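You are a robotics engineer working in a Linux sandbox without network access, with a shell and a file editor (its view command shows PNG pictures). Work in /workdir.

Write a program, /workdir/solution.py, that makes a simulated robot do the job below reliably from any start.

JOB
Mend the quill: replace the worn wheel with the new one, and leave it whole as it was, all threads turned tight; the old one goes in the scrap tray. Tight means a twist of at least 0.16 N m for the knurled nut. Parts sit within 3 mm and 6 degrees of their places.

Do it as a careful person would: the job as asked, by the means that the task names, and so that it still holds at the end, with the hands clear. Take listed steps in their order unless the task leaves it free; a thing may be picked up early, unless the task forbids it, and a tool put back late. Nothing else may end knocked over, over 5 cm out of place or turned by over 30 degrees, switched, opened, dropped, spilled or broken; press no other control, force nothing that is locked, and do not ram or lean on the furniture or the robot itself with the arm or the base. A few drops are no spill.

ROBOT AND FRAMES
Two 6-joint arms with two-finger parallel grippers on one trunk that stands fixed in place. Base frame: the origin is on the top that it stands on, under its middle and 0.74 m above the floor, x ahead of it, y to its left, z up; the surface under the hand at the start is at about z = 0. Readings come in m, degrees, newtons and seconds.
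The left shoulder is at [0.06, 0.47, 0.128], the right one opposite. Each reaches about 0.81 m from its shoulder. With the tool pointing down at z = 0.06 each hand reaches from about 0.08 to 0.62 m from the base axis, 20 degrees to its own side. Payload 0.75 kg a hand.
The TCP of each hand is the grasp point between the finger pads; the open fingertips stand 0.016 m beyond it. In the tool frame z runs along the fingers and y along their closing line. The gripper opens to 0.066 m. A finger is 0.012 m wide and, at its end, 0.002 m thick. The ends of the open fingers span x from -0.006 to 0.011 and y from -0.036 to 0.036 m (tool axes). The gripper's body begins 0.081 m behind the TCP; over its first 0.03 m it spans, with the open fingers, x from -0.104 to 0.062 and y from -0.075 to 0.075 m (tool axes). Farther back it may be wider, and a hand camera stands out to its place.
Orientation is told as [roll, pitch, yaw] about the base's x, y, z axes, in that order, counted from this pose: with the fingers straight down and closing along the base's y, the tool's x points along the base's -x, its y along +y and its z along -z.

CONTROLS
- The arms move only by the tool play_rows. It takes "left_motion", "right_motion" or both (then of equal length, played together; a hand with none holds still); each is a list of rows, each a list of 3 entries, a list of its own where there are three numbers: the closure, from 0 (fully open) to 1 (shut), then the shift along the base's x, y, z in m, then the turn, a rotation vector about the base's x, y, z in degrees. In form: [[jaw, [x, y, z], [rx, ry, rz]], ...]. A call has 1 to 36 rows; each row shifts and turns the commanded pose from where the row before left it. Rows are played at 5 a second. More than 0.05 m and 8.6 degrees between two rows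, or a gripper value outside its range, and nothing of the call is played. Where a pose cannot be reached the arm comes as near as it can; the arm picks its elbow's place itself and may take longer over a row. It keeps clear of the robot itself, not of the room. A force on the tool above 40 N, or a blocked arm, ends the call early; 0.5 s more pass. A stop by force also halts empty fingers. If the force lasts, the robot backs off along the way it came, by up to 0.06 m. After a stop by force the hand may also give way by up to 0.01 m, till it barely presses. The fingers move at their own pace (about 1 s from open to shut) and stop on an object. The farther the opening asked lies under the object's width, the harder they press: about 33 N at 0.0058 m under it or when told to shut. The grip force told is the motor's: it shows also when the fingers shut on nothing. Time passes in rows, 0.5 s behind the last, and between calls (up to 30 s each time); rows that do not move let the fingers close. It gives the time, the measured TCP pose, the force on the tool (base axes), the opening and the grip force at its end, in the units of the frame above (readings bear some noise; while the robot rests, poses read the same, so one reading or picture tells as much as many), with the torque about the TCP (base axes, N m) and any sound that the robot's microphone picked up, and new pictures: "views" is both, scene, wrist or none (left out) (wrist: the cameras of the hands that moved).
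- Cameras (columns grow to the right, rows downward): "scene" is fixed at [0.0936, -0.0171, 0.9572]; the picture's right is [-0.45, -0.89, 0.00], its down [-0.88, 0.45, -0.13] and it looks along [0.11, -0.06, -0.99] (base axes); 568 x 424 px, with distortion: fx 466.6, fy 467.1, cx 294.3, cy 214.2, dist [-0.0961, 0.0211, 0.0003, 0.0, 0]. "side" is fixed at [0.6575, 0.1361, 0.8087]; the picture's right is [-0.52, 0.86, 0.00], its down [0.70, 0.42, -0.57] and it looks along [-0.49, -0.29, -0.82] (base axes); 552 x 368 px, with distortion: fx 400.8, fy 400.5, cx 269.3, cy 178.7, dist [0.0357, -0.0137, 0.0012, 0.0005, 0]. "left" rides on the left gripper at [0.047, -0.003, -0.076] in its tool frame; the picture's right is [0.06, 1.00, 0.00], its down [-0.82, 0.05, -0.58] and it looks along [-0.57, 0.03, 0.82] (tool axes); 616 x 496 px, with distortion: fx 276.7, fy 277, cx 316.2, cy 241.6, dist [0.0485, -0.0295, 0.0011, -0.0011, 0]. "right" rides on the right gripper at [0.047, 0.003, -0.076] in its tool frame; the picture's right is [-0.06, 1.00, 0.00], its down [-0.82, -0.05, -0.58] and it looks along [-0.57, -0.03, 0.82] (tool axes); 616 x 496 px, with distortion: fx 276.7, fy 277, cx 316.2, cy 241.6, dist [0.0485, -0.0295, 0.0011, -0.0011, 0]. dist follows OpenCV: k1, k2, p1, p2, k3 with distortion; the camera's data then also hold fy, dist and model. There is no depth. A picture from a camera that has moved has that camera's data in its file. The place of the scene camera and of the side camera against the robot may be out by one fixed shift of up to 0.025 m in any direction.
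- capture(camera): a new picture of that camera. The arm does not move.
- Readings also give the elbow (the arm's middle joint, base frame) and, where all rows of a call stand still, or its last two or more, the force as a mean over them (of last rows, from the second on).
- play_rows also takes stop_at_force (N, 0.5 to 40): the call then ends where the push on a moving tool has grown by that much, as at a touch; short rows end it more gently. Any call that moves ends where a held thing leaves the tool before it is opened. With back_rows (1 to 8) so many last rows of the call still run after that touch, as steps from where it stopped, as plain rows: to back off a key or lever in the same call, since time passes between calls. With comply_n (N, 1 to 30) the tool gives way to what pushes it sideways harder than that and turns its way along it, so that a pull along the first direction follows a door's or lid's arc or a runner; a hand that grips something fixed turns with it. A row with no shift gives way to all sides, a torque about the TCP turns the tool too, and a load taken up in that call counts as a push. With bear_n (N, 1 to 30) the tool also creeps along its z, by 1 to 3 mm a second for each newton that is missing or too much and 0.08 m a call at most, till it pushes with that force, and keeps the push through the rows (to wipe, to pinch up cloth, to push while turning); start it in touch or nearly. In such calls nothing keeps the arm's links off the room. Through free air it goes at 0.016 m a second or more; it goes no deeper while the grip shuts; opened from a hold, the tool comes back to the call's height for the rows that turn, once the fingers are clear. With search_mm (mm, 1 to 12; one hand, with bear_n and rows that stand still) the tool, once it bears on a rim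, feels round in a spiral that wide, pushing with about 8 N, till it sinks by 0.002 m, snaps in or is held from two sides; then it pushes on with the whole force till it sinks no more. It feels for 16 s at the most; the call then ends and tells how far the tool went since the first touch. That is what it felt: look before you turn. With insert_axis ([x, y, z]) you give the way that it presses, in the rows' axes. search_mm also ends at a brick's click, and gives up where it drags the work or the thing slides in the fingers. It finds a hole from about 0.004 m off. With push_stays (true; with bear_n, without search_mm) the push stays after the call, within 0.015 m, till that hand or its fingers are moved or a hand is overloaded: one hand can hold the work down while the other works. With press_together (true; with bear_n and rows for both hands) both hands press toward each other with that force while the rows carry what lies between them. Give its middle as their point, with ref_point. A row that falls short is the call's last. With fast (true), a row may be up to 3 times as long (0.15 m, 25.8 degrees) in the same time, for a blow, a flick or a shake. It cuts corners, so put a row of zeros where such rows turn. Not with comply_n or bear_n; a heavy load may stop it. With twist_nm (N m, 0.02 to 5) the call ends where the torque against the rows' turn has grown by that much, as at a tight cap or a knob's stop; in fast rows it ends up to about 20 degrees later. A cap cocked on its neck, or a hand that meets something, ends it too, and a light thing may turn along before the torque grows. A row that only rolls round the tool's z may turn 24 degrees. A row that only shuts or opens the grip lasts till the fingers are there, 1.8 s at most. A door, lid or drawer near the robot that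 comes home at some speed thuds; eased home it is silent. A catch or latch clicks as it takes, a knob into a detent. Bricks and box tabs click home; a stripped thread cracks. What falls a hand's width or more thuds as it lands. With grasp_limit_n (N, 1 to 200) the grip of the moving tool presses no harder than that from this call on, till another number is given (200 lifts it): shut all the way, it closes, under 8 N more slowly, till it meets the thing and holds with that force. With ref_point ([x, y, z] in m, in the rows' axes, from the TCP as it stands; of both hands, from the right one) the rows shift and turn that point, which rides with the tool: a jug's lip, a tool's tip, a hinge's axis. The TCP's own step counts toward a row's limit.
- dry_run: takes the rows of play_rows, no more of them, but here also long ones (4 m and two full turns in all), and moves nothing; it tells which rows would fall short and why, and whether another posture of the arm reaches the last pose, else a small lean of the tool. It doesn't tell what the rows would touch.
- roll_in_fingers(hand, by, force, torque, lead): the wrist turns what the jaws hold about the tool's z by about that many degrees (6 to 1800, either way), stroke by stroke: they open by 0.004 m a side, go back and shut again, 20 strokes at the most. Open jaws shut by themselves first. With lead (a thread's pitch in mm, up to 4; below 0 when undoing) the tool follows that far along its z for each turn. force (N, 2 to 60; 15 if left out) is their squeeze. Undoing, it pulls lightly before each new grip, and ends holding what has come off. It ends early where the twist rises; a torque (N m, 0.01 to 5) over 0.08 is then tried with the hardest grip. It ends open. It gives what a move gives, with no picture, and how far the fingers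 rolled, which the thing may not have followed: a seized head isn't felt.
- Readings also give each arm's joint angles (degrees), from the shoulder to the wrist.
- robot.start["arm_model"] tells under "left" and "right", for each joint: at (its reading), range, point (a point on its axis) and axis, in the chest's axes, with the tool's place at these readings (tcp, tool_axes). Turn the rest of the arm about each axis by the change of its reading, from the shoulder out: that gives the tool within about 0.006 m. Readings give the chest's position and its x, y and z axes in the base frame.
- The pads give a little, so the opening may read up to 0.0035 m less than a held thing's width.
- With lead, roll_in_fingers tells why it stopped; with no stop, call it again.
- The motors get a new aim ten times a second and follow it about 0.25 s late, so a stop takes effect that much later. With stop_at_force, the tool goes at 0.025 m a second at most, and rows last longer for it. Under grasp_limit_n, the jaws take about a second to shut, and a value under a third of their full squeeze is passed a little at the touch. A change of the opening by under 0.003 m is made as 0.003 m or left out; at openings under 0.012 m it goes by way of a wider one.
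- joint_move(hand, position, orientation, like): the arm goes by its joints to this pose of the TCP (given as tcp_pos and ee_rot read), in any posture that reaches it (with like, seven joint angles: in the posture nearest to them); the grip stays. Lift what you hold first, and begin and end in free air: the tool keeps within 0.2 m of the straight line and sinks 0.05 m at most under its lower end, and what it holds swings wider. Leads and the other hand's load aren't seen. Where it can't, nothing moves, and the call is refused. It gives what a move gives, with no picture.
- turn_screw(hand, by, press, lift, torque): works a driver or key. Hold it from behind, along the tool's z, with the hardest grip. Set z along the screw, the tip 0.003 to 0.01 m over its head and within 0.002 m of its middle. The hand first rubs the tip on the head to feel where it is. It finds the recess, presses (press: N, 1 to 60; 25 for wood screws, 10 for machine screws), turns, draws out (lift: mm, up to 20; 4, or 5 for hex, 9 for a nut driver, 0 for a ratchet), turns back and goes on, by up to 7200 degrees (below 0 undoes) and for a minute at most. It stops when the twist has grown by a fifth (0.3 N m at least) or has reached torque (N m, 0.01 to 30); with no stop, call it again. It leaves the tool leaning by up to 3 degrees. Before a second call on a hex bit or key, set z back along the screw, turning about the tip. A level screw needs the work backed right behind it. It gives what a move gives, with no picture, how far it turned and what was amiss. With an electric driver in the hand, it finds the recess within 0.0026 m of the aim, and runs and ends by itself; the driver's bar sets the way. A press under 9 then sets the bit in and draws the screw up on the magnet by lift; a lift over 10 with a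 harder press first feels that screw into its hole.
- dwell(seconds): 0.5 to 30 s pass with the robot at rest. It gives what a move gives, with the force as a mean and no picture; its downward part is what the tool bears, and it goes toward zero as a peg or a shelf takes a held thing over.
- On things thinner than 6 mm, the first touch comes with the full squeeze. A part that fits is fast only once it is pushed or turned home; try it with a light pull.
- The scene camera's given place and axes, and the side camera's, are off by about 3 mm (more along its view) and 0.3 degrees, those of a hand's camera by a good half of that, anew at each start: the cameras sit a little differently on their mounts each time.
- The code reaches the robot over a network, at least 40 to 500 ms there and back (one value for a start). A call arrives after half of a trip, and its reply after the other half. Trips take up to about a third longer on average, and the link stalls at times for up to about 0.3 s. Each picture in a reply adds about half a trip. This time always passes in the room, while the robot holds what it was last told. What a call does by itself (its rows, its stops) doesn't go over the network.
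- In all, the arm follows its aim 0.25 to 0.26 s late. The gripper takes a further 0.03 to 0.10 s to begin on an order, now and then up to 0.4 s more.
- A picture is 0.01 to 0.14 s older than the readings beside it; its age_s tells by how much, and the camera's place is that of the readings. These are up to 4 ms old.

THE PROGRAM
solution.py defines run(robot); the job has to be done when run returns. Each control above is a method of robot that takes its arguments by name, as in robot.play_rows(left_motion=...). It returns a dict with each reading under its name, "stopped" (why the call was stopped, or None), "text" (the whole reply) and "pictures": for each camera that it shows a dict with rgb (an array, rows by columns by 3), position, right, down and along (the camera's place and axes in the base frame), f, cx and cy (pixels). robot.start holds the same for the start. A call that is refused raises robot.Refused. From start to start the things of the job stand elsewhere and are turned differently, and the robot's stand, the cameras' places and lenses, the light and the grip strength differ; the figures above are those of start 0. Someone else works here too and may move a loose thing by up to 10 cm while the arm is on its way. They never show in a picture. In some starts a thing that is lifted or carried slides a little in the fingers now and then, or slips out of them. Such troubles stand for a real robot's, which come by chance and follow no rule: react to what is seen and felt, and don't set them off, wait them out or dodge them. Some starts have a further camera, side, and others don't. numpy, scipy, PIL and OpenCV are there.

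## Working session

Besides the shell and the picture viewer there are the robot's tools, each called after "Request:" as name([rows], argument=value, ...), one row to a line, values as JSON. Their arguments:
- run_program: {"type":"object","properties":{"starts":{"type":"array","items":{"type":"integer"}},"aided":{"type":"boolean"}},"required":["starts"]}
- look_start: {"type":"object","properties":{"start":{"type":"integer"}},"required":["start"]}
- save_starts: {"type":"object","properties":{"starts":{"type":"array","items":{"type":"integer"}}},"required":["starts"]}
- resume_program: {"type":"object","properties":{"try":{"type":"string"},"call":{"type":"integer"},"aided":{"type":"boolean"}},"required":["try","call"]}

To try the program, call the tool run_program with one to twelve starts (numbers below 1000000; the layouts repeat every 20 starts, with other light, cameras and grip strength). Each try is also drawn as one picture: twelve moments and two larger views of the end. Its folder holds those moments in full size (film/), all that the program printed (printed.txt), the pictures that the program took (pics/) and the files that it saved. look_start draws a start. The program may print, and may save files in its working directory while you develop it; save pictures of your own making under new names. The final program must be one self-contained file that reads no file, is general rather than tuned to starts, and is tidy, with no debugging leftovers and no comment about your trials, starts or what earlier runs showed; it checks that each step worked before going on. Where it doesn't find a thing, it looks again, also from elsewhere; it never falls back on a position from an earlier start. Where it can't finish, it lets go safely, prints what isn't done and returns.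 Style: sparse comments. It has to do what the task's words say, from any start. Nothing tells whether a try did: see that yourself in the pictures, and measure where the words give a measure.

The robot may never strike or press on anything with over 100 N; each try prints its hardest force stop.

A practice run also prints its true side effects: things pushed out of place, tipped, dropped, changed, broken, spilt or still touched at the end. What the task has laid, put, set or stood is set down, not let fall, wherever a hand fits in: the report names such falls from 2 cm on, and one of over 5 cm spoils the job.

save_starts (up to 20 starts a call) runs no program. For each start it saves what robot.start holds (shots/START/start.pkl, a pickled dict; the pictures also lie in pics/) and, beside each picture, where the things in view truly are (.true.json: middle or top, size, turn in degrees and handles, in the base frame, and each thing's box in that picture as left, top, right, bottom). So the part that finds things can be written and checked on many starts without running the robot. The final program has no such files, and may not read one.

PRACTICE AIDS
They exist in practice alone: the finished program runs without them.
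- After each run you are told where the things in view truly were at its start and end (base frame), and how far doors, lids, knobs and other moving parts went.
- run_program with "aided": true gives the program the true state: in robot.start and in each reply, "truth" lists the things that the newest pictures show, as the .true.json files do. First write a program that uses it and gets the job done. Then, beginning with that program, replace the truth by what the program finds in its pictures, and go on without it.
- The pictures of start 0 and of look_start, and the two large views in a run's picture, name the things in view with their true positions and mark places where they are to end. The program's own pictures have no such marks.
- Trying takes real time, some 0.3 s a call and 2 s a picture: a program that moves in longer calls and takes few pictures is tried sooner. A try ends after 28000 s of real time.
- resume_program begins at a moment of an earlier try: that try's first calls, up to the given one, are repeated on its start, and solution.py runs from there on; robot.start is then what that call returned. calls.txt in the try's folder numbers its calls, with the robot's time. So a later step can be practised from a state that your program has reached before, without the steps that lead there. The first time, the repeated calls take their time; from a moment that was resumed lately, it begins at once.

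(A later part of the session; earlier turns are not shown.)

```bash
cd /workdir && cat dev/src/e_arm.py dev/src/f_bench.py
```

```text
# ---------------------------------------------------------------- the arms

JOINTS = [0, 1, 3, 4, 5, 6]
SLACK = np.array([0.2, 1.0, 0.45, 0.12, 0.2, 0.2]) * DEG
JITTER = np.array([0.07, 0.15, 0.12, 0.06, 0.08, 0.08]) * DEG
OFFSET_SIGMA = np.r_[[3 * DEG] * 6, 0.015, 0.015, 0.004]
DRIFT_SIGMA = np.r_[[0.001] * 3, [0.15 * DEG] * 3]
NOISE_SIGMA = np.r_[[0.0002] * 3, [0.04 * DEG] * 3]
FINGER = np.array([[0.0132, 0.0408, 0], [0.0102, 0.033, 0.0161], [-0.0002, 0.033, 0.0161], [-0.0049, 0.033, -0.0117]])
FULL_OPENING, TIP, WRIST, REACH = 0.066, 0.016, 0.2, 0.588


class Arm:
    """One arm. Poses are true ones: the readings corrected by what the hand camera has seen of the quill."""

    def __init__(self, robot, side):
        self.robot, self.side = robot, side
        model = robot.start["arm_model"][side]
        chest = np.array(robot.start["chest position"])
        self.axes = [np.divide(model["axis"][j], norm(model["axis"][j])) for j in JOINTS]
        self.pivots = np.array(model["point"])[JOINTS] + chest
        self.rest = np.array(model["at"])[JOINTS] * DEG
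        self.limits = np.array(model["range"])[JOINTS] * DEG
        self.tool = frame(Rotation.from_matrix(np.transpose(model["tool_axes"])).as_matrix(), model["tcp"] + chest)
        self.offsets, self.sightings, self.drift = np.zeros(9), [], []
        self.lag, self.unspent, self.jaw, self.aimed = np.zeros(6), np.zeros(6), 0.0, -UP
        self.held, self.grasp, self.lean = None, None, 0.0
        self.note(robot.start)
        self.mount = inv(self.read) @ View(robot.start["pictures"][side]).pose

    def note(self, reply):
        def value(name):
            return np.array(reply[f"{self.side}_{name}"], float)

        self.joints = value("joint angles")[JOINTS] * DEG
        self.read = frame(Rotation.from_euler("xyz", value("ee_rot"), degrees=True).as_matrix() @ DOWNWARD, value("tcp_pos"))
        self.opening, self.force, self.torque = float(value("opening")), value("force"), value("wrist_torque")
        self.reply = reply

    def chain(self, joints):
        """The tool's pose and Jacobian at these joint angles."""
        carried, axes, pivots = np.eye(4), [], []
        for axis, pivot, angle in zip(self.axes, self.pivots, joints - self.rest):
            axes.append(carried[:3, :3] @ axis)
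            pivots.append(apply(carried, pivot))
            turn = cv2.Rodrigues(axis * angle)[0]
            carried = carried @ frame(turn, pivot - turn @ pivot)
        pose = carried @ self.tool
        return pose, np.c_[np.cross(axes, pose[:3, 3] - np.array(pivots)), axes].T

    def modelled(self, joints, read):
        pose = self.chain(joints + self.offsets[:6])[0] @ inv(self.chain(joints)[0]) @ read
        pose[:3, 3] += self.offsets[6:]
        return pose

    @staticmethod
    def kinship(a, b):
        step = gap(a, b)
        return np.exp(-0.5 * (norm(step[:3]) / 0.07) ** 2 - 0.5 * (norm(step[3:]) / 0.8) ** 2)

    @property
    def pose(self):
        drift = sum((self.kinship(self.read, read) * share for read, share in self.drift), np.zeros(6))
        return nudged(self.modelled(self.joints, self.read), drift)

    def learn(self, seen, information):
        """Take in a sighting of the tool's true pose: fit the joints' offsets, and what is left as a local drift."""
        self.sightings.append((self.joints, self.read, seen, inv(information + np.eye(6)) + np.diag(NOISE_SIGMA ** 2)))
        reads = [sighting[1] for sighting in self.sightings]
        spread = np.kron([[self.kinship(a, b) for a in reads] for b in reads], np.diag(DRIFT_SIGMA ** 2))
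        for k, sighting in enumerate(self.sightings):
            spread[6 * k:6 * k + 6, 6 * k:6 * k + 6] += sighting[3]
        weights, prior = inv(spread), np.diag(OFFSET_SIGMA ** -2)

        def misses():
            return np.concatenate([gap(self.modelled(joints, read), true) for joints, read, true, _ in self.sightings])

        for _ in range(3):
            slopes = np.vstack([np.c_[self.chain(s[0] + self.offsets[:6])[1], np.eye(6, 3)] for s in self.sightings])
            self.offsets = self.offsets + np.linalg.solve(slopes.T @ weights @ slopes + prior,
                                                          slopes.T @ weights @ misses() - prior @ self.offsets)
        self.drift = list(zip(reads, (weights @ misses()).reshape(-1, 6) * DRIFT_SIGMA ** 2))

    def solve(self, target, joints):
        """Joint angles near the given ones for a true pose, and by how much they miss it."""
        goal = self.chain(self.joints + self.offsets[:6])[0]
        goal = nudged(goal, gap(self.pose, target))
        scale = np.r_[1, 1, 1, 0.2, 0.2, 0.2]
        for _ in range(25):
            pose, jacobian = self.chain(joints + self.offsets[:6])
            miss, jacobian = gap(pose, goal) * scale, jacobian * scale[:, None]
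            if norm(miss) < 2e-5:
                break
            change = np.linalg.solve(jacobian.T @ jacobian + 1e-5 * np.eye(6), jacobian.T @ miss)
            joints = np.clip(joints + change / max(1, np.abs(change).max() / 0.3), *(self.limits + [4 * DEG, -4 * DEG]).T)
        return joints, norm(miss)

    def facing(self, xy):
        return bearing(xy[:2] - self.pivots[1, :2] - self.offsets[6:8])

    def span(self, pose):
        """How far the wrist is from the shoulder."""
        return norm(pose[:3, 3] - WRIST * pose[:3, 2] - self.pivots[1] - self.offsets[6:])

    def posture(self, pose):
        """A pose as x, y, z, yaw and lean, the yaw within half a turn of the arm's own heading."""
        facing = self.facing(pose[:3, 3])
        yaw = facing + (bearing(pose[:3, 1]) - np.pi / 2 - facing + np.pi) % (2 * np.pi) - np.pi
        return np.r_[pose[:3, 3], yaw, np.arcsin(pose[:2, 2] @ heading(yaw))]

    def call(self, name, **arguments):
        self.note(getattr(self.robot, name)(**arguments))
        if self.held and self.opening < 2 * self.held.radius - 0.006:
            part, self.held = self.held, None
            raise Setback(f"the {part.name} slipped out of the fingers")
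        return self.reply

    def send(self, steps, **options):
        """Play steps of the commanded pose, and keep track of the axis that the wrist rolls about."""
        for first in range(0, len(steps), 36):
            some = steps[first:first + 36]
            rows = [[self.jaw, step[:3].tolist(), (step[3:] / DEG).tolist()] for step in some]
            if self.call("play_rows", **{f"{self.side}_motion": rows}, **options)["stopped"]:
                if "torque" not in self.reply["stopped"]:
                    self.lag, self.aimed = np.zeros(6), self.read[:3, 2]
                return False
            for step in some:
                self.aimed = spin(step[3:]) @ self.aimed
        return True

    def play(self, aims, rest=0, **options):
        """Lead the motors' aim through these joint angles."""
        poses = [self.chain(aim)[0] for aim in [self.joints + self.lag, *aims]]
        steps = []
        for step in map(gap, poses, poses[1:]):
            parts = int(max(norm(step[:3]) / 0.049, norm(step[3:]) / (8.4 * DEG))) + 1
            steps += [step / parts] * parts
        if not self.send(steps + [np.zeros(6)] * rest, **options):
            return False
        self.lag = np.clip(aims[-1] - self.joints, -SLACK, SLACK)
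        self.unspent = aims[-1] - self.joints - self.lag
        return True

    def relax(self):
        self.play([self.joints])

    @property
    def twist(self):
        """The last joint's angle, counter-clockwise from above."""
        return self.joints[5] * np.sign(self.chain(self.joints)[1][5, 5])

    def roll_to(self, twist, pace=23 * DEG, rise=0.0, **options):
        """Turn the last joint alone."""
        angle = twist - self.twist
        count = int(abs(angle) / pace) + 1
        return self.send([np.r_[UP * rise, -self.aimed * angle] / count] * count, **options)

    def move(self, *targets, pace=0.03, **options):
        """Go straight from pose to pose, with each joint's aim ahead by what its friction holds back."""
        joints, lag, aims = self.joints, self.lag, []
        for start, target in zip((self.pose, *targets), targets):
            step = gap(start, target)
            count = int(max(norm(step[:3]) / pace, norm(step[3:]) / (8 * DEG))) + 1
            for share in np.arange(1, count + 1) / count:
                after = self.solve(nudged(start, step * share), joints)[0]
                urge = np.minimum(np.abs(after - joints) * count / (0.3 * DEG), 1)
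                joints, lag = after, lag + (np.sign(after - joints) * SLACK - lag) * urge
                aims.append(joints + lag)
        far = np.abs(joints - self.joints).max() > 5 * DEG
        arrived = self.play(aims, **options)
        if arrived and far:
            self.lag = lag
        return arrived

    def lower(self, target, step=0.003, stay=False):
        """Go down to a pose in short steps, or until something bears the tool; gives what is left of the way.

        The push that has built up by then is taken back, unless it is to stay.
        """
        left, strain, refused = self.pose[2, 3] - target[2, 3], np.zeros(6), 0.0
        for _ in range(int(left / step) + 8):
            if left < 0.0007 or refused > max(0.006, 1.5 * step):
                break
            wanted = min(step, left)
            if not self.move(raised(target, left - wanted), pace=0.003):
                return self.pose[2, 3] - target[2, 3]
            sunk = left - (self.pose[2, 3] - target[2, 3])
            left -= sunk
            refused, strain = (refused + wanted - sunk, strain + self.unspent) if sunk < wanted / 3 else (0.0, self.unspent)
            if self.force[2] > 16:
                refused = np.inf
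        if refused:
            self.lag = self.lag + strain
            if not stay:
                self.relax()
        return left

    def settle(self, target, across=0.0005, along=0.001, tilt=0.4 * DEG, tries=8):
        """Work the tool onto a nearby pose, each time with the few joints that bring it nearest."""
        allowed = np.r_[across, across, along, tilt, tilt, 3 * tilt]
        for _ in range(tries):
            miss = gap(self.pose, target) / allowed
            if max(norm(miss[:2]), abs(miss[2]), norm(miss[3:5]), abs(miss[5])) < 1:
                return True
            jacobian = self.chain(self.joints + self.offsets[:6])[1] / allowed[:, None]
            options = []
            for used in map(np.array, itertools.product((False, True), repeat=6)):
                if used.any():
                    change, some = np.zeros(6), jacobian[:, used]
                    change[used] = np.linalg.solve(some.T @ some + np.eye(used.sum()) / (2 * DEG) ** 2, some.T @ miss)
                    options.append((norm(miss - jacobian @ change) ** 2 + ((some * JITTER[used]) ** 2).sum() * 0.5, change))
            change = min(options, key=lambda option: option[0])[1]
            self.play([self.joints + change + np.sign(change) * SLACK], rest=1)
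        return False

    def grip(self, width, **options):
        self.jaw = float(np.clip(1 - width / FULL_OPENING, 0, 1))
        self.call("play_rows", **{f"{self.side}_motion": [[self.jaw, [0, 0, 0], [0, 0, 0]]] * 2}, **options)
        return self.opening

    def look(self):
        """A picture from the hand camera at its true place."""
        reply = self.call("play_rows", **{f"{self.side}_motion": [[self.jaw, [0, 0, 0], [0, 0, 0]]]}, views="wrist")
        view = View(reply["pictures"][self.side])
        view.pose = self.pose @ self.mount
        return view

    def find_fingers(self, view):
        """Correct the camera's place on the hand by the outline of the open fingers."""
        edges = polyline(FINGER[::-1] * [1, -1, 1], 8, "dark") + polyline(FINGER, 8, "dark")
        tool = view.pose @ inv(self.mount)
        found, share, _ = fit_edges(view, edges, tool, np.r_[[0.003] * 3, 0, 0, 0], [14, 8, 4, 2, 2])
        if share > 0.75:
            self.mount = inv(found) @ view.pose
            view.pose = tool @ self.mount
        return share > 0.75



# ---------------------------------------------------------------- finding things and getting about

BENCH_MIDDLE, BENCH_HALF = np.array([0.32, 0.0]), np.array([0.26, 0.5])
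CRUISE = 0.18
# The hand as nested prisms in its own frame: least x, greatest x, half width, and the z where each ends.
HAND = np.array([[-0.008, 0.014, 0.041, 0.016], [-0.02, 0.025, 0.055, -0.012], [-0.025, 0.03, 0.075, -0.045],
                 [-0.104, 0.062, 0.075, -0.075], [-0.135, 0.07, 0.075, -0.111]])
LOAD = np.array([[-0.03, 0.03, 0.036, 0.034]])


def ring(xy, radius, z):
    return circle(radius, z, "", count=24).points + np.r_[xy[:2], 0]


class Bench:
    """What is known of the bench, and the ways to look it over and move about it."""

    def __init__(self, robot):
        self.robot = robot
        self.arms = [Arm(robot, "left"), Arm(robot, "right")]
        self.quill, self.axis, self.tray, self.worker = None, None, None, None
        self.stack, self.places = [WORN, FLANGE, NUT], {}
        self.fixtures, self.spots = ring((0, 0), 0.05, 0.5), np.zeros((0, 2))

    def obstacles(self, but=None):
        points = [self.fixtures] + [ring(top, part.radius, top[2]) for part, top in self.places.items() if part is not but]
        if self.tray is not None and but is not WORN:
            points.append(ring(self.tray, norm(TRAY_HALF), TRAY_RIM))
        return np.vstack(points)

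    @staticmethod
    def room(pose, obstacles, loaded=False):
        """The least distance between the hand and the obstacles."""
        x, y, z = apply(inv(pose), obstacles).T[:, :, None]
        least, greatest, half, end = np.vstack([HAND, LOAD] if loaded else [HAND]).T
        beyond = np.stack([np.maximum(least - x, x - greatest), np.abs(y) - half, z - end])
        return (norm(np.maximum(beyond, 0), axis=0) + np.minimum(beyond.max(0), 0)).min()

    def stance(self, arm, xy, z, part, lean=None):
        """The least lean that reaches a place, and the yaw with most room there; None if there is none."""
        obstacles, facing = self.obstacles(but=part), arm.facing(xy)
        for lean in np.arange(0, 36, 5) * DEG if lean is None else [lean]:
            options = [(min(self.room(hand_pose(xy, z, yaw, lean), obstacles), 0.03) - 0.004 * abs(yaw - facing), yaw)
                       for yaw in facing + np.arange(-120, 121, 10) * DEG
                       if arm.span(hand_pose(xy, CRUISE, yaw, lean)) < REACH]
            if options and max(options)[0] > 0.004:
                return max(options)[1], lean
        return None

    def travel(self, arm, target, part=None):
        """Bring the hand to a pose, over whatever is in the way."""
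        start, end, obstacles = arm.posture(arm.pose), arm.posture(target), self.obstacles(but=part)
        count = int(max(norm((end - start)[:2]) / 0.025, abs(end - start)[3] / (16 * DEG))) + 1
        way = [hand_pose(point[:2], *point[2:]) for point in np.linspace(start, end, count + 1)]
        heights = []
        for pose in way:
            while pose[2, 3] < CRUISE and self.room(pose, obstacles, bool(arm.held)) < 0.03:
                pose = raised(pose, min(0.01, CRUISE - pose[2, 3]))
            heights.append(pose[2, 3])
        heights = np.minimum(np.maximum.accumulate(heights), np.maximum.accumulate(heights[::-1])[::-1])
        way = [raised(pose, z - pose[2, 3]) for pose, z in zip(way, heights)]
        if norm((end - start)[:2]) < 0.02 and abs(end - start)[3] < 20 * DEG:
            way = []
        elif heights[0] > start[2] + 0.01:
            arm.move(way[0])
        if not arm.move(*way[1:-1], *way[-1:] * bool(heights[-1] > end[2] + 0.005), target, pace=0.04):
            raise Setback(f"the {arm.side} arm met something on its way")

    def park(self, arm):
        home = hand_pose(arm.pivots[1, :2] * [1, 1.05] + [0.33, 0], 0.25, 0)
        if norm(gap(arm.pose, home)[:3]) > 0.04:
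            self.travel(arm, home)

    def views(self):
        """Pictures of the bench, from one place after another."""
        for arm in self.arms:
            self.park(arm)
        yield View(self.robot.capture(camera="scene")["pictures"]["scene"])
        for arm in self.arms:
            for turn, distance in ((20, 0.25), (50, 0.25), (80, 0.25), (65, 0.42), (40, 0.42)):
                yaw = -np.sign(arm.pivots[1, 1]) * turn * DEG
                self.travel(arm, hand_pose(arm.pivots[1, :2] + distance * heading(yaw), 0.26, yaw))
                yield arm.look()
            self.park(arm)

    def survey(self):
        """Find the quill, and chart what stands tall and where the bench is bare."""
        for view in self.views():
            (score, self.axis, yaw), = find_plate(view, BENCH_MIDDLE, BENCH_HALF * 0.75, np.arange(0, 360, 6) * DEG)
            if score > 0.95:
                break
        else:
            raise Trouble("the quill was not found")
        self.quill = frame(spin(UP * yaw), [*self.axis, 0])
        self.worker = min(self.arms, key=lambda arm: norm(self.axis - arm.pivots[1, :2]))
        step = 0.005
        grid = grid_about(BENCH_MIDDLE, BENCH_HALF + 0.1, step)
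        tints, wood, _ = wood_and_red(view, grid, 0)
        solid = cv2.morphologyEx(np.uint8(~wood), cv2.MORPH_CLOSE, np.ones((3, 3)))
        solid = cv2.morphologyEx(solid, cv2.MORPH_OPEN, cv2.getStructuringElement(cv2.MORPH_ELLIPSE, (17, 17)))
        # Large pale things are the leaflet, which slopes back from its foot, and the wall.
        pale = (solid > 0) & (cv2.dilate(cv2.blur(tints[..., 0], (13, 13)), np.ones((13, 13))) > 0.25)
        slope = np.dstack([grid, np.minimum(1.5 * step * cv2.distanceTransform(solid, cv2.DIST_L2, 5), 0.27)])
        solids = [(norm(PLATE_HALF), 0, 0.013), *BODY, (0.016, 0, STUD_TOP)]
        self.fixtures = np.vstack([self.fixtures, slope[::3, ::3][pale[::3, ::3]],
                                   *(ring(self.axis, radius, top) for radius, _, top in solids)])
        self.spots = grid[::2, ::2][step * cv2.distanceTransform(np.uint8(wood), cv2.DIST_L2, 5)[::2, ::2] > 0.055]
        self.notice(view, NEW, BENCH_MIDDLE, BENCH_HALF) or self.locate(NEW)
        self.notice_tray(view, BENCH_MIDDLE, BENCH_HALF) or self.locate_tray()

    def notice(self, view, part, centre, half):
        """Note where a loose part lies, if the view shows it."""
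        for score, xy in part.spot(view, centre[:2], half, count=3):
            rivals = [other.spot(view, xy, 0.004)[0][0] for other in PARTS if other is not part]
            if score > max(0.58, *rivals) and norm(xy - self.axis) > 0.045:
                self.places[part] = np.r_[xy, part.height]
                return True
        return False

    def notice_tray(self, view, centre, half):
        xy, share = find_tray(view, centre, half)
        if share > 0.25:
            self.tray = xy
        return share > 0.25

    def locate(self, part):
        if not any(self.notice(view, part, BENCH_MIDDLE, BENCH_HALF) for view in self.views()):
            raise Trouble(f"the {part.name} was not found")

    def locate_tray(self):
        if not any(self.notice_tray(view, BENCH_MIDDLE, BENCH_HALF) for view in self.views()):
            raise Trouble("the scrap tray was not found")

    def sight(self, arm, rough=False):
        """Look at the quill, and correct the arm's idea of its own pose by it."""
        view, pose, seen = arm.look(), arm.pose, self.quill
        if rough:
            arm.find_fingers(view)
            (_, xy, yaw), = find_plate(view, self.axis, 0.07, bearing(seen[:3, 0]) + np.arange(-9, 10, 3) * DEG, (0.94, 1, 1.06))
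            seen = frame(spin(UP * yaw), [*xy, 0])
        solids = BODY + [(part.radius + 0.001, part.seat, part.seat + part.height) for part in self.stack]
        edges = PLATE[~behind(view.pose[:3, 3], apply(seen, PLATE.points), seen, solids)]
        if rough:
            seen = fit_edges(view, edges, seen, np.r_[[0.02] * 3, [0.1] * 3], [6, 4, 3])[0]
        if NUT in self.stack:
            edges += circle(0.0051, STUD_TOP, "light", count=24)
        reaches, sigma = ([10, 6, 4, 3, 2, 2], 0.01) if len(arm.sightings) < 3 else ([4, 3, 2, 2], 0.004)
        seen, share, information = fit_edges(view, edges, seen, np.repeat([sigma, 4 * sigma], 3), reaches,
                                             pivot=(seen @ inv(self.quill) @ pose)[:3, 3])
        if share > 0.7:
            arm.learn(self.quill @ inv(seen) @ pose, information)
            view.pose = arm.pose @ arm.mount
        return view, share > 0.7

    def calibrate(self, arm, lean=0.0):
        """Sight the quill from several sides, ending over it."""
        if arm.sightings:
            return
        arm.grip(FULL_OPENING)
        facing = arm.facing(self.axis)
        for back, aside, z, turn in ((0.05, 0, 0.24, 0), (0.06, 0.07, 0.21, -35), (0.06, -0.07, 0.21, 35), (0.1, 0, 0.19, 0),
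                                     (0.03, 0, 0.2, 0), (0, 0, 0.17, 0)):
            xy = self.axis - (back + 0.15 * lean) * heading(facing) + aside * heading(facing + np.pi / 2)
            while arm.span(hand_pose(xy, z, facing + turn * DEG, lean)) > REACH + 0.005:
                xy = xy - 0.01 * heading(facing)
            self.travel(arm, hand_pose(xy, z, facing + turn * DEG, lean))
            self.sight(arm, rough=not arm.sightings)
        if len(arm.sightings) < 3:
            raise Trouble(f"the {arm.side} hand's camera could not make out the quill")
```

```bash
cd /workdir && cat dev/src/g_job.py
```

```text
# ---------------------------------------------------------------- handling the parts

def nominal_grasp(part, lean):
    """The part's pose in the tool's frame when it is taken as planned."""
    hand = hand_pose((0, 0), 0, 0, lean)
    hand[:3, 3] = -UP * part.bite / 2 - hand[:3, 2] * (TIP - part.bite / 2)
    return inv(hand)


def holding(grasp, top, yaw):
    """The tool's pose that has the grasped part upright with its top at this point."""
    axis = grasp[:3, 2]
    side = np.array([0, 1, 0]) - axis * axis[1]
    side /= norm(side)
    part = frame(np.c_[np.cross(side, axis), side, axis], grasp[:3, 3])
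    return frame(spin(UP * yaw), top) @ inv(part)


def offsets_grid(*ranges):
    return np.stack(np.meshgrid(*ranges), -1).reshape(-1, len(ranges))


class Handling(Bench):
    """Picking parts up and setting them down."""

    def engage(self, arm):
        """Clear the way for an arm and have it ready; gives its yaw and lean at the quill."""
        self.park(next(other for other in self.arms if other is not arm))
        facing = arm.facing(self.axis)
        lean = 0.0
        while arm is not self.worker and arm.span(hand_pose(self.axis, CRUISE, facing, lean)) > REACH - 0.01 and lean < 0.6:
            lean += 5 * DEG
        self.calibrate(arm, lean)
        return facing, lean

    @staticmethod
    def close_on(arm, part):
        arm.relax()
        if abs(arm.grip(0) - 2 * part.radius + 0.001) > 0.003:
            raise Setback(f"the fingers missed the {part.name}")

    @staticmethod
    def come_round(arm, part, pose):
        """Bring the open fingers down round a part from just above it."""
        arm.settle(raised(pose, part.bite + 0.008), 0.0012, 0.004, DEG, tries=4)
        if arm.lower(raised(pose, 0.002), 0.005) > 0.003:
            raise Setback(f"the fingers met something above the {part.name}")

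    @staticmethod
    def hold(arm, part, top, lean):
        """Note that the part is held; the fingers have squared it up in their closing direction."""
        x, _, z = apply(inv(arm.pose), top)
        arm.held, arm.lean = part, lean
        arm.grasp = frame(nominal_grasp(part, arm.posture(arm.pose)[4])[:3, :3], [x, 0, z])

    def take(self, arm, part, top, yaw, lean):
        pose = holding(nominal_grasp(part, lean), top, yaw)
        self.come_round(arm, part, pose)
        arm.settle(pose, 0.001, 0.0015, 0.7 * DEG, tries=4)
        self.close_on(arm, part)
        self.hold(arm, part, top, lean)

    @staticmethod
    def examine(arm):
        """Measure how the part sits in the fingers."""
        view = arm.look()
        view.pose = arm.mount
        steps = offsets_grid(np.arange(-20, 21) * 0.0005, [0], np.arange(-8, 13) * 0.001, [0], np.arange(-3, 4) * 6 * DEG, [0])
        grasp, share = arm.held.fit(view, arm.grasp, np.r_[0.002, 0.0007, 0.002, 0.3 * DEG, 2 * DEG, 0], steps)
        if share > 0.55:
            arm.grasp = grasp
        view.pose = arm.pose @ arm.mount
        return view

    @staticmethod
    def lift(arm, height):
        if not arm.move(raised(arm.pose, height), pace=0.015):
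            raise Setback(f"the {arm.side} hand was held back")

    def release(self, arm, part):
        arm.held = None
        arm.grip(min(2 * part.radius + 0.012, FULL_OPENING))
        self.lift(arm, part.bite + 0.02)

    @staticmethod
    def measure(view, part, top, reach=0.003):
        """The exact top of a part that is seen about there."""
        ray = (top - view.pose[:3, 3]) / (top - view.pose[:3, 3])[2]
        steps = offsets_grid(*[np.linspace(-reach, reach, 9)] * 2, np.arange(-3, 7) * 0.002)
        steps = np.c_[steps[:, :2], np.zeros((len(steps), 4))] + np.outer(steps[:, 2], np.r_[ray, 0, 0, 0])
        pose, share = part.fit(view, frame(place=top), np.r_[0.002, 0.002, 0.002, 0, 0, 0], steps)
        if share < 0.55:
            raise Setback(f"the {part.name} could not be made out")
        return pose[:3, 3]

    def pick(self, arm, part, yaw, lean):
        """Pick a loose part up; False if it lies elsewhere than was thought."""
        grasp, top = nominal_grasp(part, lean), self.places[part]
        arm.grip(min(2 * part.radius + 0.022, FULL_OPENING))
        for height in (0.07, part.bite + 0.016):
            self.travel(arm, raised(holding(grasp, top, yaw), height), part)
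            view = arm.look()
            if not self.notice(view, part, top, 0.14):
                del self.places[part]
                return False
            if norm((self.places[part] - top)[:2]) > 0.02:
                return False
            top = self.places[part]
        self.take(arm, part, self.measure(view, part, top), yaw, lean)
        del self.places[part]
        self.lift(arm, 0.04)
        return True

    def put(self, arm, xy, floor, yaw):
        """Set the held part down from just above the place."""
        part, top = arm.held, np.r_[xy, floor + arm.held.height]
        pose = holding(arm.grasp, top, yaw)
        if arm.lower(raised(pose, 0.008), 0.009) > 0.012 or arm.lower(raised(pose, -0.012)) > 0.021:
            self.lift(arm, 0.03)
            raise Setback(f"something is in the way of the {part.name}")
        self.release(arm, part)
        self.places[part] = top

    def free_spot(self, arm, taker):
        """A bare place near the quill with room for the hand, in easy reach of the arm that is to take the part."""
        spots, others = self.spots, self.obstacles()
        gaps = norm(spots[:, None] - others[:, :2], axis=2).min(1)
        out = norm(spots - taker.pivots[1, :2], axis=1)
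        cost = norm(spots - self.axis, axis=1) + 3 * np.maximum(0.08 - gaps, 0) + 2 * np.maximum(np.abs(out - 0.37) - 0.08, 0)
        for k in np.argsort(cost):
            if gaps[k] > 0.05 and arm.span(hand_pose(spots[k], CRUISE, arm.facing(spots[k]), arm.lean)) < REACH:
                stance = self.stance(arm, spots[k], arm.held.height, None, arm.lean)
                if stance:
                    return spots[k], stance[0]
        raise Trouble(f"there is no room to put the {arm.held.name} down")

    def put_aside(self, arm, taker):
        part = arm.held
        for _ in range(4):
            xy, yaw = self.free_spot(arm, taker)
            self.travel(arm, holding(arm.grasp, np.r_[xy, part.height + 0.045], yaw))
            view = self.examine(arm)
            for other in list(self.places):
                self.notice(view, other, xy, 0.08)
            if norm(self.obstacles()[:, :2] - xy, axis=1).min() > 0.04:
                return self.put(arm, xy, 0, yaw)
        raise Setback(f"no free place was found for the {part.name}")

    def fetch(self, part, taker, upright=True):
        """Get a loose part into this arm's hand; what lies too far for it is first brought nearer."""
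        for _ in range(8):
            if part not in self.places:
                self.locate(part)
            xy = self.places[part][:2]
            for arm in sorted(self.arms, key=lambda arm: arm is not taker):
                stance = self.stance(arm, xy, part.height, part)
                if stance:
                    break
            else:
                raise Trouble(f"the {part.name} lies where no hand gets at it")
            self.engage(arm)
            if self.pick(arm, part, *stance):
                if arm is taker and not (upright and arm.lean):
                    return
                self.put_aside(arm, taker)
        raise Setback(f"the {part.name} could not be picked up")


# ---------------------------------------------------------------- the job

WHOLE = [NEW, FLANGE, NUT]
SWEEP, PITCH, THREAD = 160 * DEG, 0.00175, 0.0108
NUT_CLEAR, TIGHT_READING, SEATED = 0.044, 0.28, 0.0028
SHIFTS = [np.zeros(2)] * 2 + [size * heading(k * 2.4) for k, size in enumerate(np.linspace(0.001, 0.0025, 8))]


class Job(Handling):
    def __init__(self, robot):
        super().__init__(robot)
        self.scrapped, self.tight, self.jammed = False, False, False

    def seat(self, part, lift=0.0):
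        return np.r_[self.axis, part.seat + part.height + lift]

    def inspect(self, arm, part):
        """Look whether a part is the topmost on the spindle; gives how far above its seat it stands, or None."""
        yaw, lean = self.engage(arm)
        pose = holding(nominal_grasp(part, lean), self.seat(part), yaw)
        self.travel(arm, raised(pose, CRUISE - pose[2, 3]))
        if arm.opening < min(2 * part.radius + 0.01, FULL_OPENING - 0.002):
            arm.grip(min(2 * part.radius + 0.014, FULL_OPENING))
        view = self.sight(arm)[0]
        steps = offsets_grid([0], [0], np.arange(-0.002, STUD_TOP + 0.003 - part.seat, 0.0005), [0], [0], [0])
        pose, share = part.fit(view, frame(place=self.seat(part)), np.r_[0.0003, 0.0003, 0.002, 0, 0, 0], steps)
        self.stack = [other for other in self.stack if other is not part]
        if share < 0.4 or not part.shows(view, pose[:3, 3]):
            return None
        self.stack.append(part)
        self.places.pop(part, None)
        return pose[2, 3] - self.seat(part)[2]

    def round_nut(self):
        """Bring the worker's fingers round the nut; gives its height above its seat, or None if it is gone."""
        arm = self.worker
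        lift = self.inspect(arm, NUT)
        if lift is not None:
            lift = np.clip(lift, 0, THREAD)
            self.come_round(arm, NUT, holding(nominal_grasp(NUT, 0), self.seat(NUT, lift), arm.facing(self.axis)))
        return lift

    def grip_nut(self, lift, twist):
        arm = self.worker
        arm.relax()
        arm.grip(NUT_CLEAR)
        if not arm.roll_to(twist):
            raise Setback("the fingers met something beside the nut")
        arm.settle(holding(nominal_grasp(NUT, 0), self.seat(NUT, lift), arm.posture(arm.pose)[3]), 0.001, 0.0015, 0.7 * DEG, 6)
        self.close_on(arm, NUT)

    def wrench(self, step, count):
        """Turn the gripped nut in small steps, giving the twist that the wrist feels, while the fingers stay round it."""
        arm = self.worker
        start, felt = arm.pose, []
        for _ in range(count):
            arm.roll_to(arm.twist + step)
            felt.append(-arm.torque[2] * np.sign(step))
            yield felt
            if norm(gap(start, arm.pose)[:2]) > 0.003:
                return

    def loosen(self, lift):
        for _ in range(6):
            self.grip_nut(lift, -SWEEP)
            if any(len(felt) > 5 and max(felt[-3:]) < 0.16 for felt in self.wrench(8 * DEG, 14)):
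                return
        raise Trouble("the nut does not come loose")

    def unscrew(self):
        arm = self.worker
        lift = self.round_nut()
        if lift is None:
            return
        self.loosen(lift)
        for _ in range(14):
            self.hold(arm, NUT, self.seat(NUT, min(lift, THREAD)), 0.0)
            rise = (SWEEP - arm.twist) / (2 * np.pi) * PITCH
            arm.roll_to(SWEEP, rise=rise)
            lift += rise
            if lift > THREAD + 0.0005 and self.draw_off(arm, 0.008):
                return
            arm.held = None
            self.grip_nut(min(lift, THREAD), -SWEEP)
        raise Setback("the nut does not come off")

    def draw_off(self, arm, pull):
        """Slide the held part up off the spindle; False, and no longer held, if it stays when the aim is pull above it."""
        part, start = arm.held, arm.pose
        way = STUD_TOP + 0.014 - (start @ arm.grasp)[2, 3] + part.height
        risen, refused, strain = 0.0, 0.0, np.zeros(6)
        while risen < way - 0.004:
            wanted = 0.005 if risen < 0.003 or refused else 0.01
            moved = arm.move(raised(start, risen + wanted), pace=0.005)
            rise = arm.pose[2, 3] - start[2, 3] - risen
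            risen += rise
            refused, strain = (refused + wanted - rise, strain + arm.unspent) if rise < wanted / 3 else (0.0, np.zeros(6))
            if not moved or refused > pull:
                arm.held, arm.lag = None, arm.lag + strain * moved
                arm.relax()
                return False
        self.stack.remove(part)
        return True

    def strip(self, arm, part):
        """Take the flange or a wheel off the spindle."""
        yaw, lean = self.engage(arm)
        lift = self.inspect(arm, part)
        if lift is None:
            return
        top = self.seat(part, lift * (lift > SEATED))
        arm.move(raised(holding(nominal_grasp(part, lean), top, yaw), part.bite + 0.016), pace=0.012)
        if lean or lift > SEATED:
            top = self.measure(arm.look(), part, top)
        self.take(arm, part, top, yaw, lean)
        if not self.draw_off(arm, 0.024):
            raise Setback(f"the {part.name} does not come off")

    def tray_arm(self):
        return min(self.arms, key=lambda arm: norm(self.tray - arm.pivots[1, :2]))

    def remove(self, part):
        if part is NUT:
            self.unscrew()
        else:
            self.strip(self.tray_arm() if part is WORN else self.worker, part)
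        self.jammed = False
        if part is not WORN and self.worker.held:
            self.put_aside(self.worker, self.worker)

    def scrap(self, part):
        arm = next((arm for arm in self.arms if arm.held), self.tray_arm())
        if not arm.held:
            self.scrapped = self.in_tray(next(self.views()), part)
            if self.scrapped:
                return
            self.fetch(part, arm, upright=False)
        for _ in range(4):
            stance = self.stance(arm, self.tray, part.height, part, arm.lean)
            if not stance:
                break
            short = self.tray - (0.02 + 0.07 * arm.lean) * heading(stance[0])
            self.travel(arm, holding(arm.grasp, np.r_[short, 0.1], stance[0]), part)
            xy, share = find_tray(self.examine(arm), self.tray, 0.12, pull=1.0)
            if share > 0.15 and norm(xy - self.tray) < 0.015:
                self.travel(arm, holding(arm.grasp, np.r_[xy, 0.08], stance[0]), part)
                self.put(arm, xy, TRAY_FLOOR, stance[0])
                self.lift(arm, 0.05)
                self.scrapped = self.in_tray(arm.look(), part)
                if self.scrapped:
                    return
                break
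            self.locate_tray()
        raise Setback(f"the {part.name} did not get into the tray")

    def in_tray(self, view, part):
        (score, xy), = part.spot(view, self.tray, 0.07, in_tray=True)
        _, wood, red = wood_and_red(view, grid_about(xy, 0.045, 0.002), TRAY_FLOOR)
        return score > 0.55 and red.sum() > max(wood.sum(), 0.1 * red.size)

    def slide_on(self, part, entry, end):
        """Lower the held part over the spindle: its foot finds the edge at the height entry and goes down to end."""
        arm = self.worker
        yaw, through = arm.facing(self.axis), max(entry - 0.006, end - 0.004)

        def pose(foot, shift=(0, 0)):
            return holding(arm.grasp, np.r_[self.axis + shift, foot + part.height], yaw)

        self.travel(arm, pose(STUD_TOP + 0.02))
        for shift in SHIFTS:
            self.examine(arm)
            arm.settle(pose(STUD_TOP + 0.011, shift), 0.001, 0.004)
            if arm.lower(pose(entry + 0.006, shift), 0.005) < 0.003:
                arm.settle(pose(entry + 0.004, shift), 0.0004, 0.002, 0.4 * DEG)
                foot = through + arm.lower(pose(through, shift), 0.002)
                if end < through and foot < entry - 0.003:
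                    foot = end - 0.006 + arm.lower(pose(end - 0.006, shift), 0.004)
                if foot < (entry + end) / 2 and foot < end + 0.006:
                    return
            arm.move(raised(arm.pose, pose(STUD_TOP + 0.012)[2, 3] - arm.pose[2, 3]), pace=0.006)
        raise Setback(f"the {part.name} does not go on")

    def fit_on(self, part):
        self.fetch(part, self.worker)
        self.slide_on(part, *((STUD_TOP, NUT.seat + THREAD) if part is NUT else (SHOULDER_TOP, part.seat)))
        self.release(self.worker, part)
        self.stack.append(part)
        if part is not NUT:
            self.check(part)

    def check(self, part):
        lift = self.inspect(self.worker, part)
        self.jammed = lift is not None and part is not NUT and lift > SEATED

    def screw_down(self, part):
        arm = self.worker
        lift, met = self.round_nut(), False
        if lift is None:
            return
        for _ in range(14):
            self.grip_nut(lift, SWEEP)
            if met and any(len(felt) > 2 and np.mean(felt[-3:]) > TIGHT_READING for felt in self.wrench(-3 * DEG, 14)):
                break
            if lift > THREAD - 0.0025:
                arm.lower(raised(arm.pose, -0.006), stay=True)
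            before = arm.twist
            met = not arm.roll_to(-SWEEP, 9 * DEG, rise=-(before + SWEEP) / (2 * np.pi) * PITCH, twist_nm=0.15)
            lift = max(lift - (SWEEP - arm.twist) / (2 * np.pi) * PITCH, 0)
        else:
            raise Setback("the nut does not get tight")
        arm.relax()
        self.release(arm, part)
        lift = self.inspect(arm, part)
        self.tight, self.jammed = lift is not None and lift < SEATED, lift is not None and lift >= SEATED

    def next_step(self):
        """What is to be done next, and to which part."""
        if self.jammed or self.stack != WHOLE[:len(self.stack)]:
            return self.remove, self.stack[-1]
        if not self.scrapped:
            return self.scrap, WORN
        if self.stack != WHOLE:
            return self.fit_on, WHOLE[len(self.stack)]
        return self.screw_down, NUT

    def clear_hands(self):
        for arm in self.arms:
            if arm.held:
                self.put_aside(arm, self.tray_arm() if arm.held is WORN else self.worker)
            elif arm.pose[2, 3] < CRUISE - 0.015:
                arm.grip(FULL_OPENING)
                self.lift(arm, min(0.06, CRUISE - arm.pose[2, 3]))

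    def recover(self, part):
        """After a setback: free the hands, and see whether the part is on the spindle."""
        self.places.pop(part, None)
        self.clear_hands()
        if part not in self.places:
            self.check(part)

    def work(self):
        if self.worker is None:
            self.survey()
        doubtful = None
        for _ in range(30):
            step, part = (self.recover, doubtful) if doubtful else self.next_step()
            try:
                step(part)
                doubtful = None
            except (Setback, self.robot.Refused) as setback:
                print(f"Trying again: {setback}")
                doubtful = part
            if self.tight:
                return
        raise Trouble("too many setbacks")

    def left_undone(self):
        tasks = [(WORN not in self.stack, "taking the worn wheel off"), (self.scrapped, "putting it in the scrap tray")]
        tasks += [(self.stack[:k + 1] == WHOLE[:k + 1], f"fitting the {part.name}") for k, part in enumerate(WHOLE)]
        return [task for done, task in tasks + [(self.tight, "tightening the nut")] if not done]

    def withdraw(self):
        """Set down what is still held, if need be where the hand is, and take the hands away."""
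        for _ in range(2):
            try:
                self.clear_hands()
                for arm in self.arms:
                    self.park(arm)
                return
            except (Trouble, Setback, self.robot.Refused):
                for arm in self.arms:
                    if arm.held:
                        part, arm.held = arm.held, None
                        arm.lower(raised(arm.pose, -arm.pose[2, 3]), 0.006)
                        arm.grip(min(2 * part.radius + 0.012, FULL_OPENING))


def run(robot):
    job = Job(robot)
    try:
        job.work()
    except (Trouble, Setback, robot.Refused) as trouble:
        print(f"Stopped: {trouble}")
    job.withdraw()
    undone = job.left_undone()
    print("Not done: " + ", ".join(undone) if undone else "The quill is mended and the worn wheel is in the scrap tray.")
```

```bash
cd /workdir && cat dev/tracer.py dev/lib.py dev/show.py dev/tr.sh dev/ev.sh dev/wr.sh dev/sub.py; ls runs/014_start6 | head -40
```

```text
import pickle,sys,io,os,time
np.set_printoptions(suppress=True,linewidth=220,legacy="1.25")
def fmt(g):return np.r_[g[:3]*1000,g[3:]/DEG].round(2)
LOG=open('trace.txt','w');SHOTS=[];JOB=[None];NCALL=[0]
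def log(*a):print(*a,file=LOG,flush=True)
def where():
    f=sys._getframe(2);o=[]
    while f:
        n=f.f_code.co_name
        if n in('run','main','work'):break
        if not n.startswith(('_','<')) and n not in('call','send','play'):o.append(n)
        f=f.f_back
    return '.'.join(o[::-1][-4:])
_call0=Arm.call
def _call(self,name,**k):
    try:return _call0(self,name,**k)
    finally:
        NCALL[0]+=1;r=self.reply;J=JOB[0];P=self.pose;ax=np.r_[J.axis,0] if J.axis is not None else np.zeros(3)
        s='%d t%.0f %s %-38s'%(NCALL[0],r['time_s'],self.side[0],where())
        pos=self.posture(P);s+=' tcp %s yaw %.0f tilt %s'%(((P[:3,3]-ax)*1e3).round(1),pos[3]/DEG,(P[:2,2]/DEG).round(1))
        if self.held:G=P@self.grasp;s+=' foot %s ax %s'%(((apply(G,[0,0,-self.held.height])-ax)*1e3).round(1),(G[:2,2]/DEG).round(1))
        log(s,'F',self.force,'Tz',self.torque[2],'op',self.opening,r[self.side+'_finger_force'],r['stopped'] or '',*[f'{k}={v}' for k,v in r.items() if not k.startswith(('left','right','chest','time_s','stopped','text','pictures','truth'))])
Arm.call=_call
_look0=Arm.look
def _look(self):
    v=_look0(self);SHOTS.append(dict(tag=where(),n=NCALL[0],pic=self.reply['pictures'][self.side],cam=v.pose.copy(),pose=self.pose,mount=self.mount.copy(),truth=self.reply.get('truth'),grasp=self.grasp,held=self.held and self.held.name,axis=JOB[0].axis,Q=JOB[0].quill))
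    if self.reply.get('truth'):log('   truth',[(t['name'][:6],t['centre'],t.get('tilt')) for t in self.reply['truth'] if 'centre' in t and t['name'][:4] in('new ','worn','knur','whee','scra')])
    return v
Arm.look=_look
def wrap(cls,name,show):
    f=getattr(cls,name)
    def _w(self,*a,**k):
        pre=self.pose if isinstance(self,Arm) else None
        r=f(self,*a,**k);log('   ',name,show(self,a,r,pre));return r
    setattr(cls,name,_w)
wrap(Arm,'learn',lambda s,a,r,pre:'surprise %s'%fmt(gap(pre,a[0])))
wrap(Part,'fit',lambda s,a,r,pre:'%s moved %s share %.2f'%(s.name,fmt(gap(a[1],r[0])),r[1]))
wrap(Bench,'sight',lambda s,a,r,pre:r[1])
wrap(Bench,'notice',lambda s,a,r,pre:'%s %s %s'%(a[1].name,r,s.places.get(a[1],np.zeros(1)).round(4)))
wrap(Bench,'notice_tray',lambda s,a,r,pre:'%s %s'%(r,s.tray))
wrap(Bench,'stance',lambda s,a,r,pre:r and (np.array(r)/DEG).round())
class Pk(pickle.Pickler):
    def persistent_id(s,o):
        if isinstance(o,Part):return('part',PARTS.index(o))
        if isinstance(o,Arm):return('arm',JOB[0].arms.index(o))
        if o is JOB[0].robot:return('robot',0)
def checkpoint(name):
    J=JOB[0];log('=== checkpoint',name,'call',NCALL[0])
    Pk(open(f'ck_{name}.pkl','wb')).dump((J.__dict__,[{k:v for k,v in a.__dict__.items() if k!='reply'} for a in J.arms],NCALL[0]))
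def restore(robot,path):
    J=Job.__new__(Job);arms=[Arm.__new__(Arm),Arm.__new__(Arm)]
    class U(pickle.Unpickler):
        def persistent_load(s,p):return {'part':PARTS,'arm':arms,'robot':[robot]}[p[0]][p[1]]
    d,ad,NCALL[0]=U(open(path,'rb')).load();J.__dict__.update(d)
    for a,x in zip(arms,ad):a.__dict__.update(x);a.reply=robot.start
    JOB[0]=J;return J
class Rob:
    def __init__(s,r):s.r=r;s.start=r.start;s.Refused=r.Refused
    def __getattr__(s,n):return getattr(s.r,n)
    def capture(s,**k):
        NCALL[0]+=1;r=s.r.capture(**k);log(NCALL[0],'capture');SHOTS.append(dict(tag='scene',n=NCALL[0],pic=r['pictures'][k['camera']],truth=r.get('truth')));return r
def ck(name,label):
    f=getattr(Job,name)
    def _w(self,*a,**k):checkpoint(label(a));return f(self,*a,**k)
    setattr(Job,name,_w)
for _n in('remove','fit_on','scrap','screw_down','slide_on','recover'):ck(_n,lambda a,n=_n:'%s_%s_%d'%(n,a[0].name[:3],NCALL[0]))
wrap(Job,'inspect',lambda s,a,r,pre:'%s %s'%(a[1].name,r))
wrap(Job,'in_tray',lambda s,a,r,pre:'%s %s'%(r,WORN.spot(a[0],s.tray,.07,True)))
wrap(Arm,'lower',lambda s,a,r,pre:'left %.1f'%(r*1e3))
wrap(Bench,'travel',lambda s,a,r,pre:'miss %s'%fmt(gap(a[1],a[0].pose)))
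MOVES=[]
_play=Arm.play
def _p(self,aims,*a,**k):
    q0,l0=self.joints.copy(),self.lag.copy();r=_play(self,aims,*a,**k)
    if r and len(aims)>1:MOVES.append(dict(side=self.side,q0=q0,l0=l0,aims=np.array(aims),q1=self.joints.copy(),held=self.held and self.held.name,tag=where(),off=self.offsets.copy()))
    return r
Arm.play=_p
_print=print
def print(*a,**k):
    _print(*a,**k)
    if 'file' not in k:log('!!!',*a)
_init=Job.__init__
def _i(self,robot):_init(self,robot);JOB[0]=self
Job.__init__=_i
_run=run
def main(robot):_run(robot)
def finish(J):
    try:J.work()
    except Trouble as e:print('Stopped',e)
    J.withdraw();print(J.left_undone())
def run(robot):
    try:main(Rob(robot))
    finally:pickle.dump(SHOTS,open('shots.pkl','wb'));pickle.dump(MOVES,open('moves.pkl','wb'))
import glob,pickle,json,os,sys,time
for _f in sorted(glob.glob('/workdir/dev/src/*.py')): exec(compile(open(_f).read(),_f,'exec'))
sys.path.insert(0,'/workdir/dev')
from mont import mont
np.set_printoptions(suppress=True,linewidth=200)
def start(s):return pickle.load(open(f'/workdir/shots/{s}/start.pkl','rb'))
def truth(s):
    seen={}
    for f in glob.glob(f'/workdir/shots/{s}/pics/*.true.json'):
        for x in json.load(open(f))['things']: seen[x['name']]=np.array(x.get('centre',x.get('top')))
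    return seen
def draw(view,pts,half=110,zoom=3,centre=None,gamma=.8):
    uv=view.project(pts);c=(uv.mean(0) if centre is None else view.project(centre)).round()
    im=cv2.getRectSubPix(np.uint8(255*(view.rgb[...,::-1]/255)**gamma),(2*half+1,2*half+1),tuple(c))
    im=cv2.resize(im,None,fx=zoom,fy=zoom,interpolation=cv2.INTER_CUBIC)
    for u in uv:cv2.circle(im,tuple(((u-c+half+.5)*zoom-.5).round().astype(int).tolist()),1,(0,0,255),-1)
    return im
from lib import *
run=sys.argv[1];ns=[int(a) for a in sys.argv[3:]];S=pickle.load(open(f'/workdir/runs/{run}/shots.pkl','rb'))
sel=[s for s in S if s['n'] in ns]
mont([s['pic']['rgb'][...,::-1] for s in sel],min(len(sel),3 if len(sel)<10 else 4),'/workdir/dev/m.png',float(sys.argv[2]),['%d %s'%(s['n'],s['tag']) for s in sel])
#!/bin/bash
# tr.sh RUN from to
awk -v a=$2 -v b=$3 '/^[0-9]/{n=$1} n>=a&&n<=b' /workdir/runs/$1/trace.txt | sed -E "s/\('(new|wheel|knur|worn|scra)[^']*', /(\1 /g; s/ +/ /g; s/\[ /[/g; s/ \]/]/g; s/, / /g; s/ stops so far.*//; s/; the commanded pose.*//" | cut -c1-${4:-210}
for r in "$@"; do echo "== $r"; grep -h '===\|!!!\|stopped\|^ *inspect\|^ *in_tray' /workdir/runs/$r/trace.txt | sed -E 's/ +/ /g; s/=== checkpoint ([a-z_0-9]+).*/\1/; s/^([0-9]+) t[0-9]+ (.) ([a-z_.]+) tcp.*stopped in row [0-9]+ \([a-z ]*\): (.{25}).*/STOP \1 \3 \4/; s/(\.[0-9]{4})[0-9]+/\1/g; s/ ?in_tray ([A-Za-z]+) \[\(([0-9.]+).*/tray \1 \2/; s/ ?inspect /i:/' | tr '\n' '|' ; echo; done
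for r in "$@"; do echo -n "$r:"; grep -h 'wrench\|STOP\|torque grew' /workdir/runs/$r/trace.txt | sed -E 's/\[ +/[/g' | awk '{for(i=1;i<=NF;i++){if($i=="Tz")t=$(i+1);if($i=="yaw")y=$(i+1);if($i=="op")f=$(i+2)}; if($1>p+1)printf "\n   [%d grip %s]",$1,f; p=$1; printf " %s:%s",y,t; if(/grew/)printf " STOP"}END{print ""}'; done
def sub(p,pairs):
    s=open(p).read()
    for a,b in pairs:
        assert s.count(a)==1,(p,a,s.count(a))
        s=s.replace(a,b)
    open(p,'w').write(s)
def between(p,a,b,new):
    s=open(p).read();i=s.index(a);j=s.index(b,i)
    open(p,'w').write(s[:i]+new+s[j:])
calls.txt
ck_remove_fla_115.pkl
ck_remove_nut_3.pkl
ck_remove_wor_145.pkl
ck_scrap_wor_162.pkl
film
film.png
moves.pkl
pics
printed.txt
shots.pkl
solution.py
trace.txt
```

```bash
cd /workdir && bash dev/ev.sh runs/014_start6 runs/014_start17 runs/014_start12 | cut -c1-220
```

```text
== runs/014_start6

== runs/014_start17

== runs/014_start12
grep: /workdir/runs/runs/014_start6/trace.txt: No such file or directory
grep: /workdir/runs/runs/014_start17/trace.txt: No such file or directory
grep: /workdir/runs/runs/014_start12/trace.txt: No such file or directory
```

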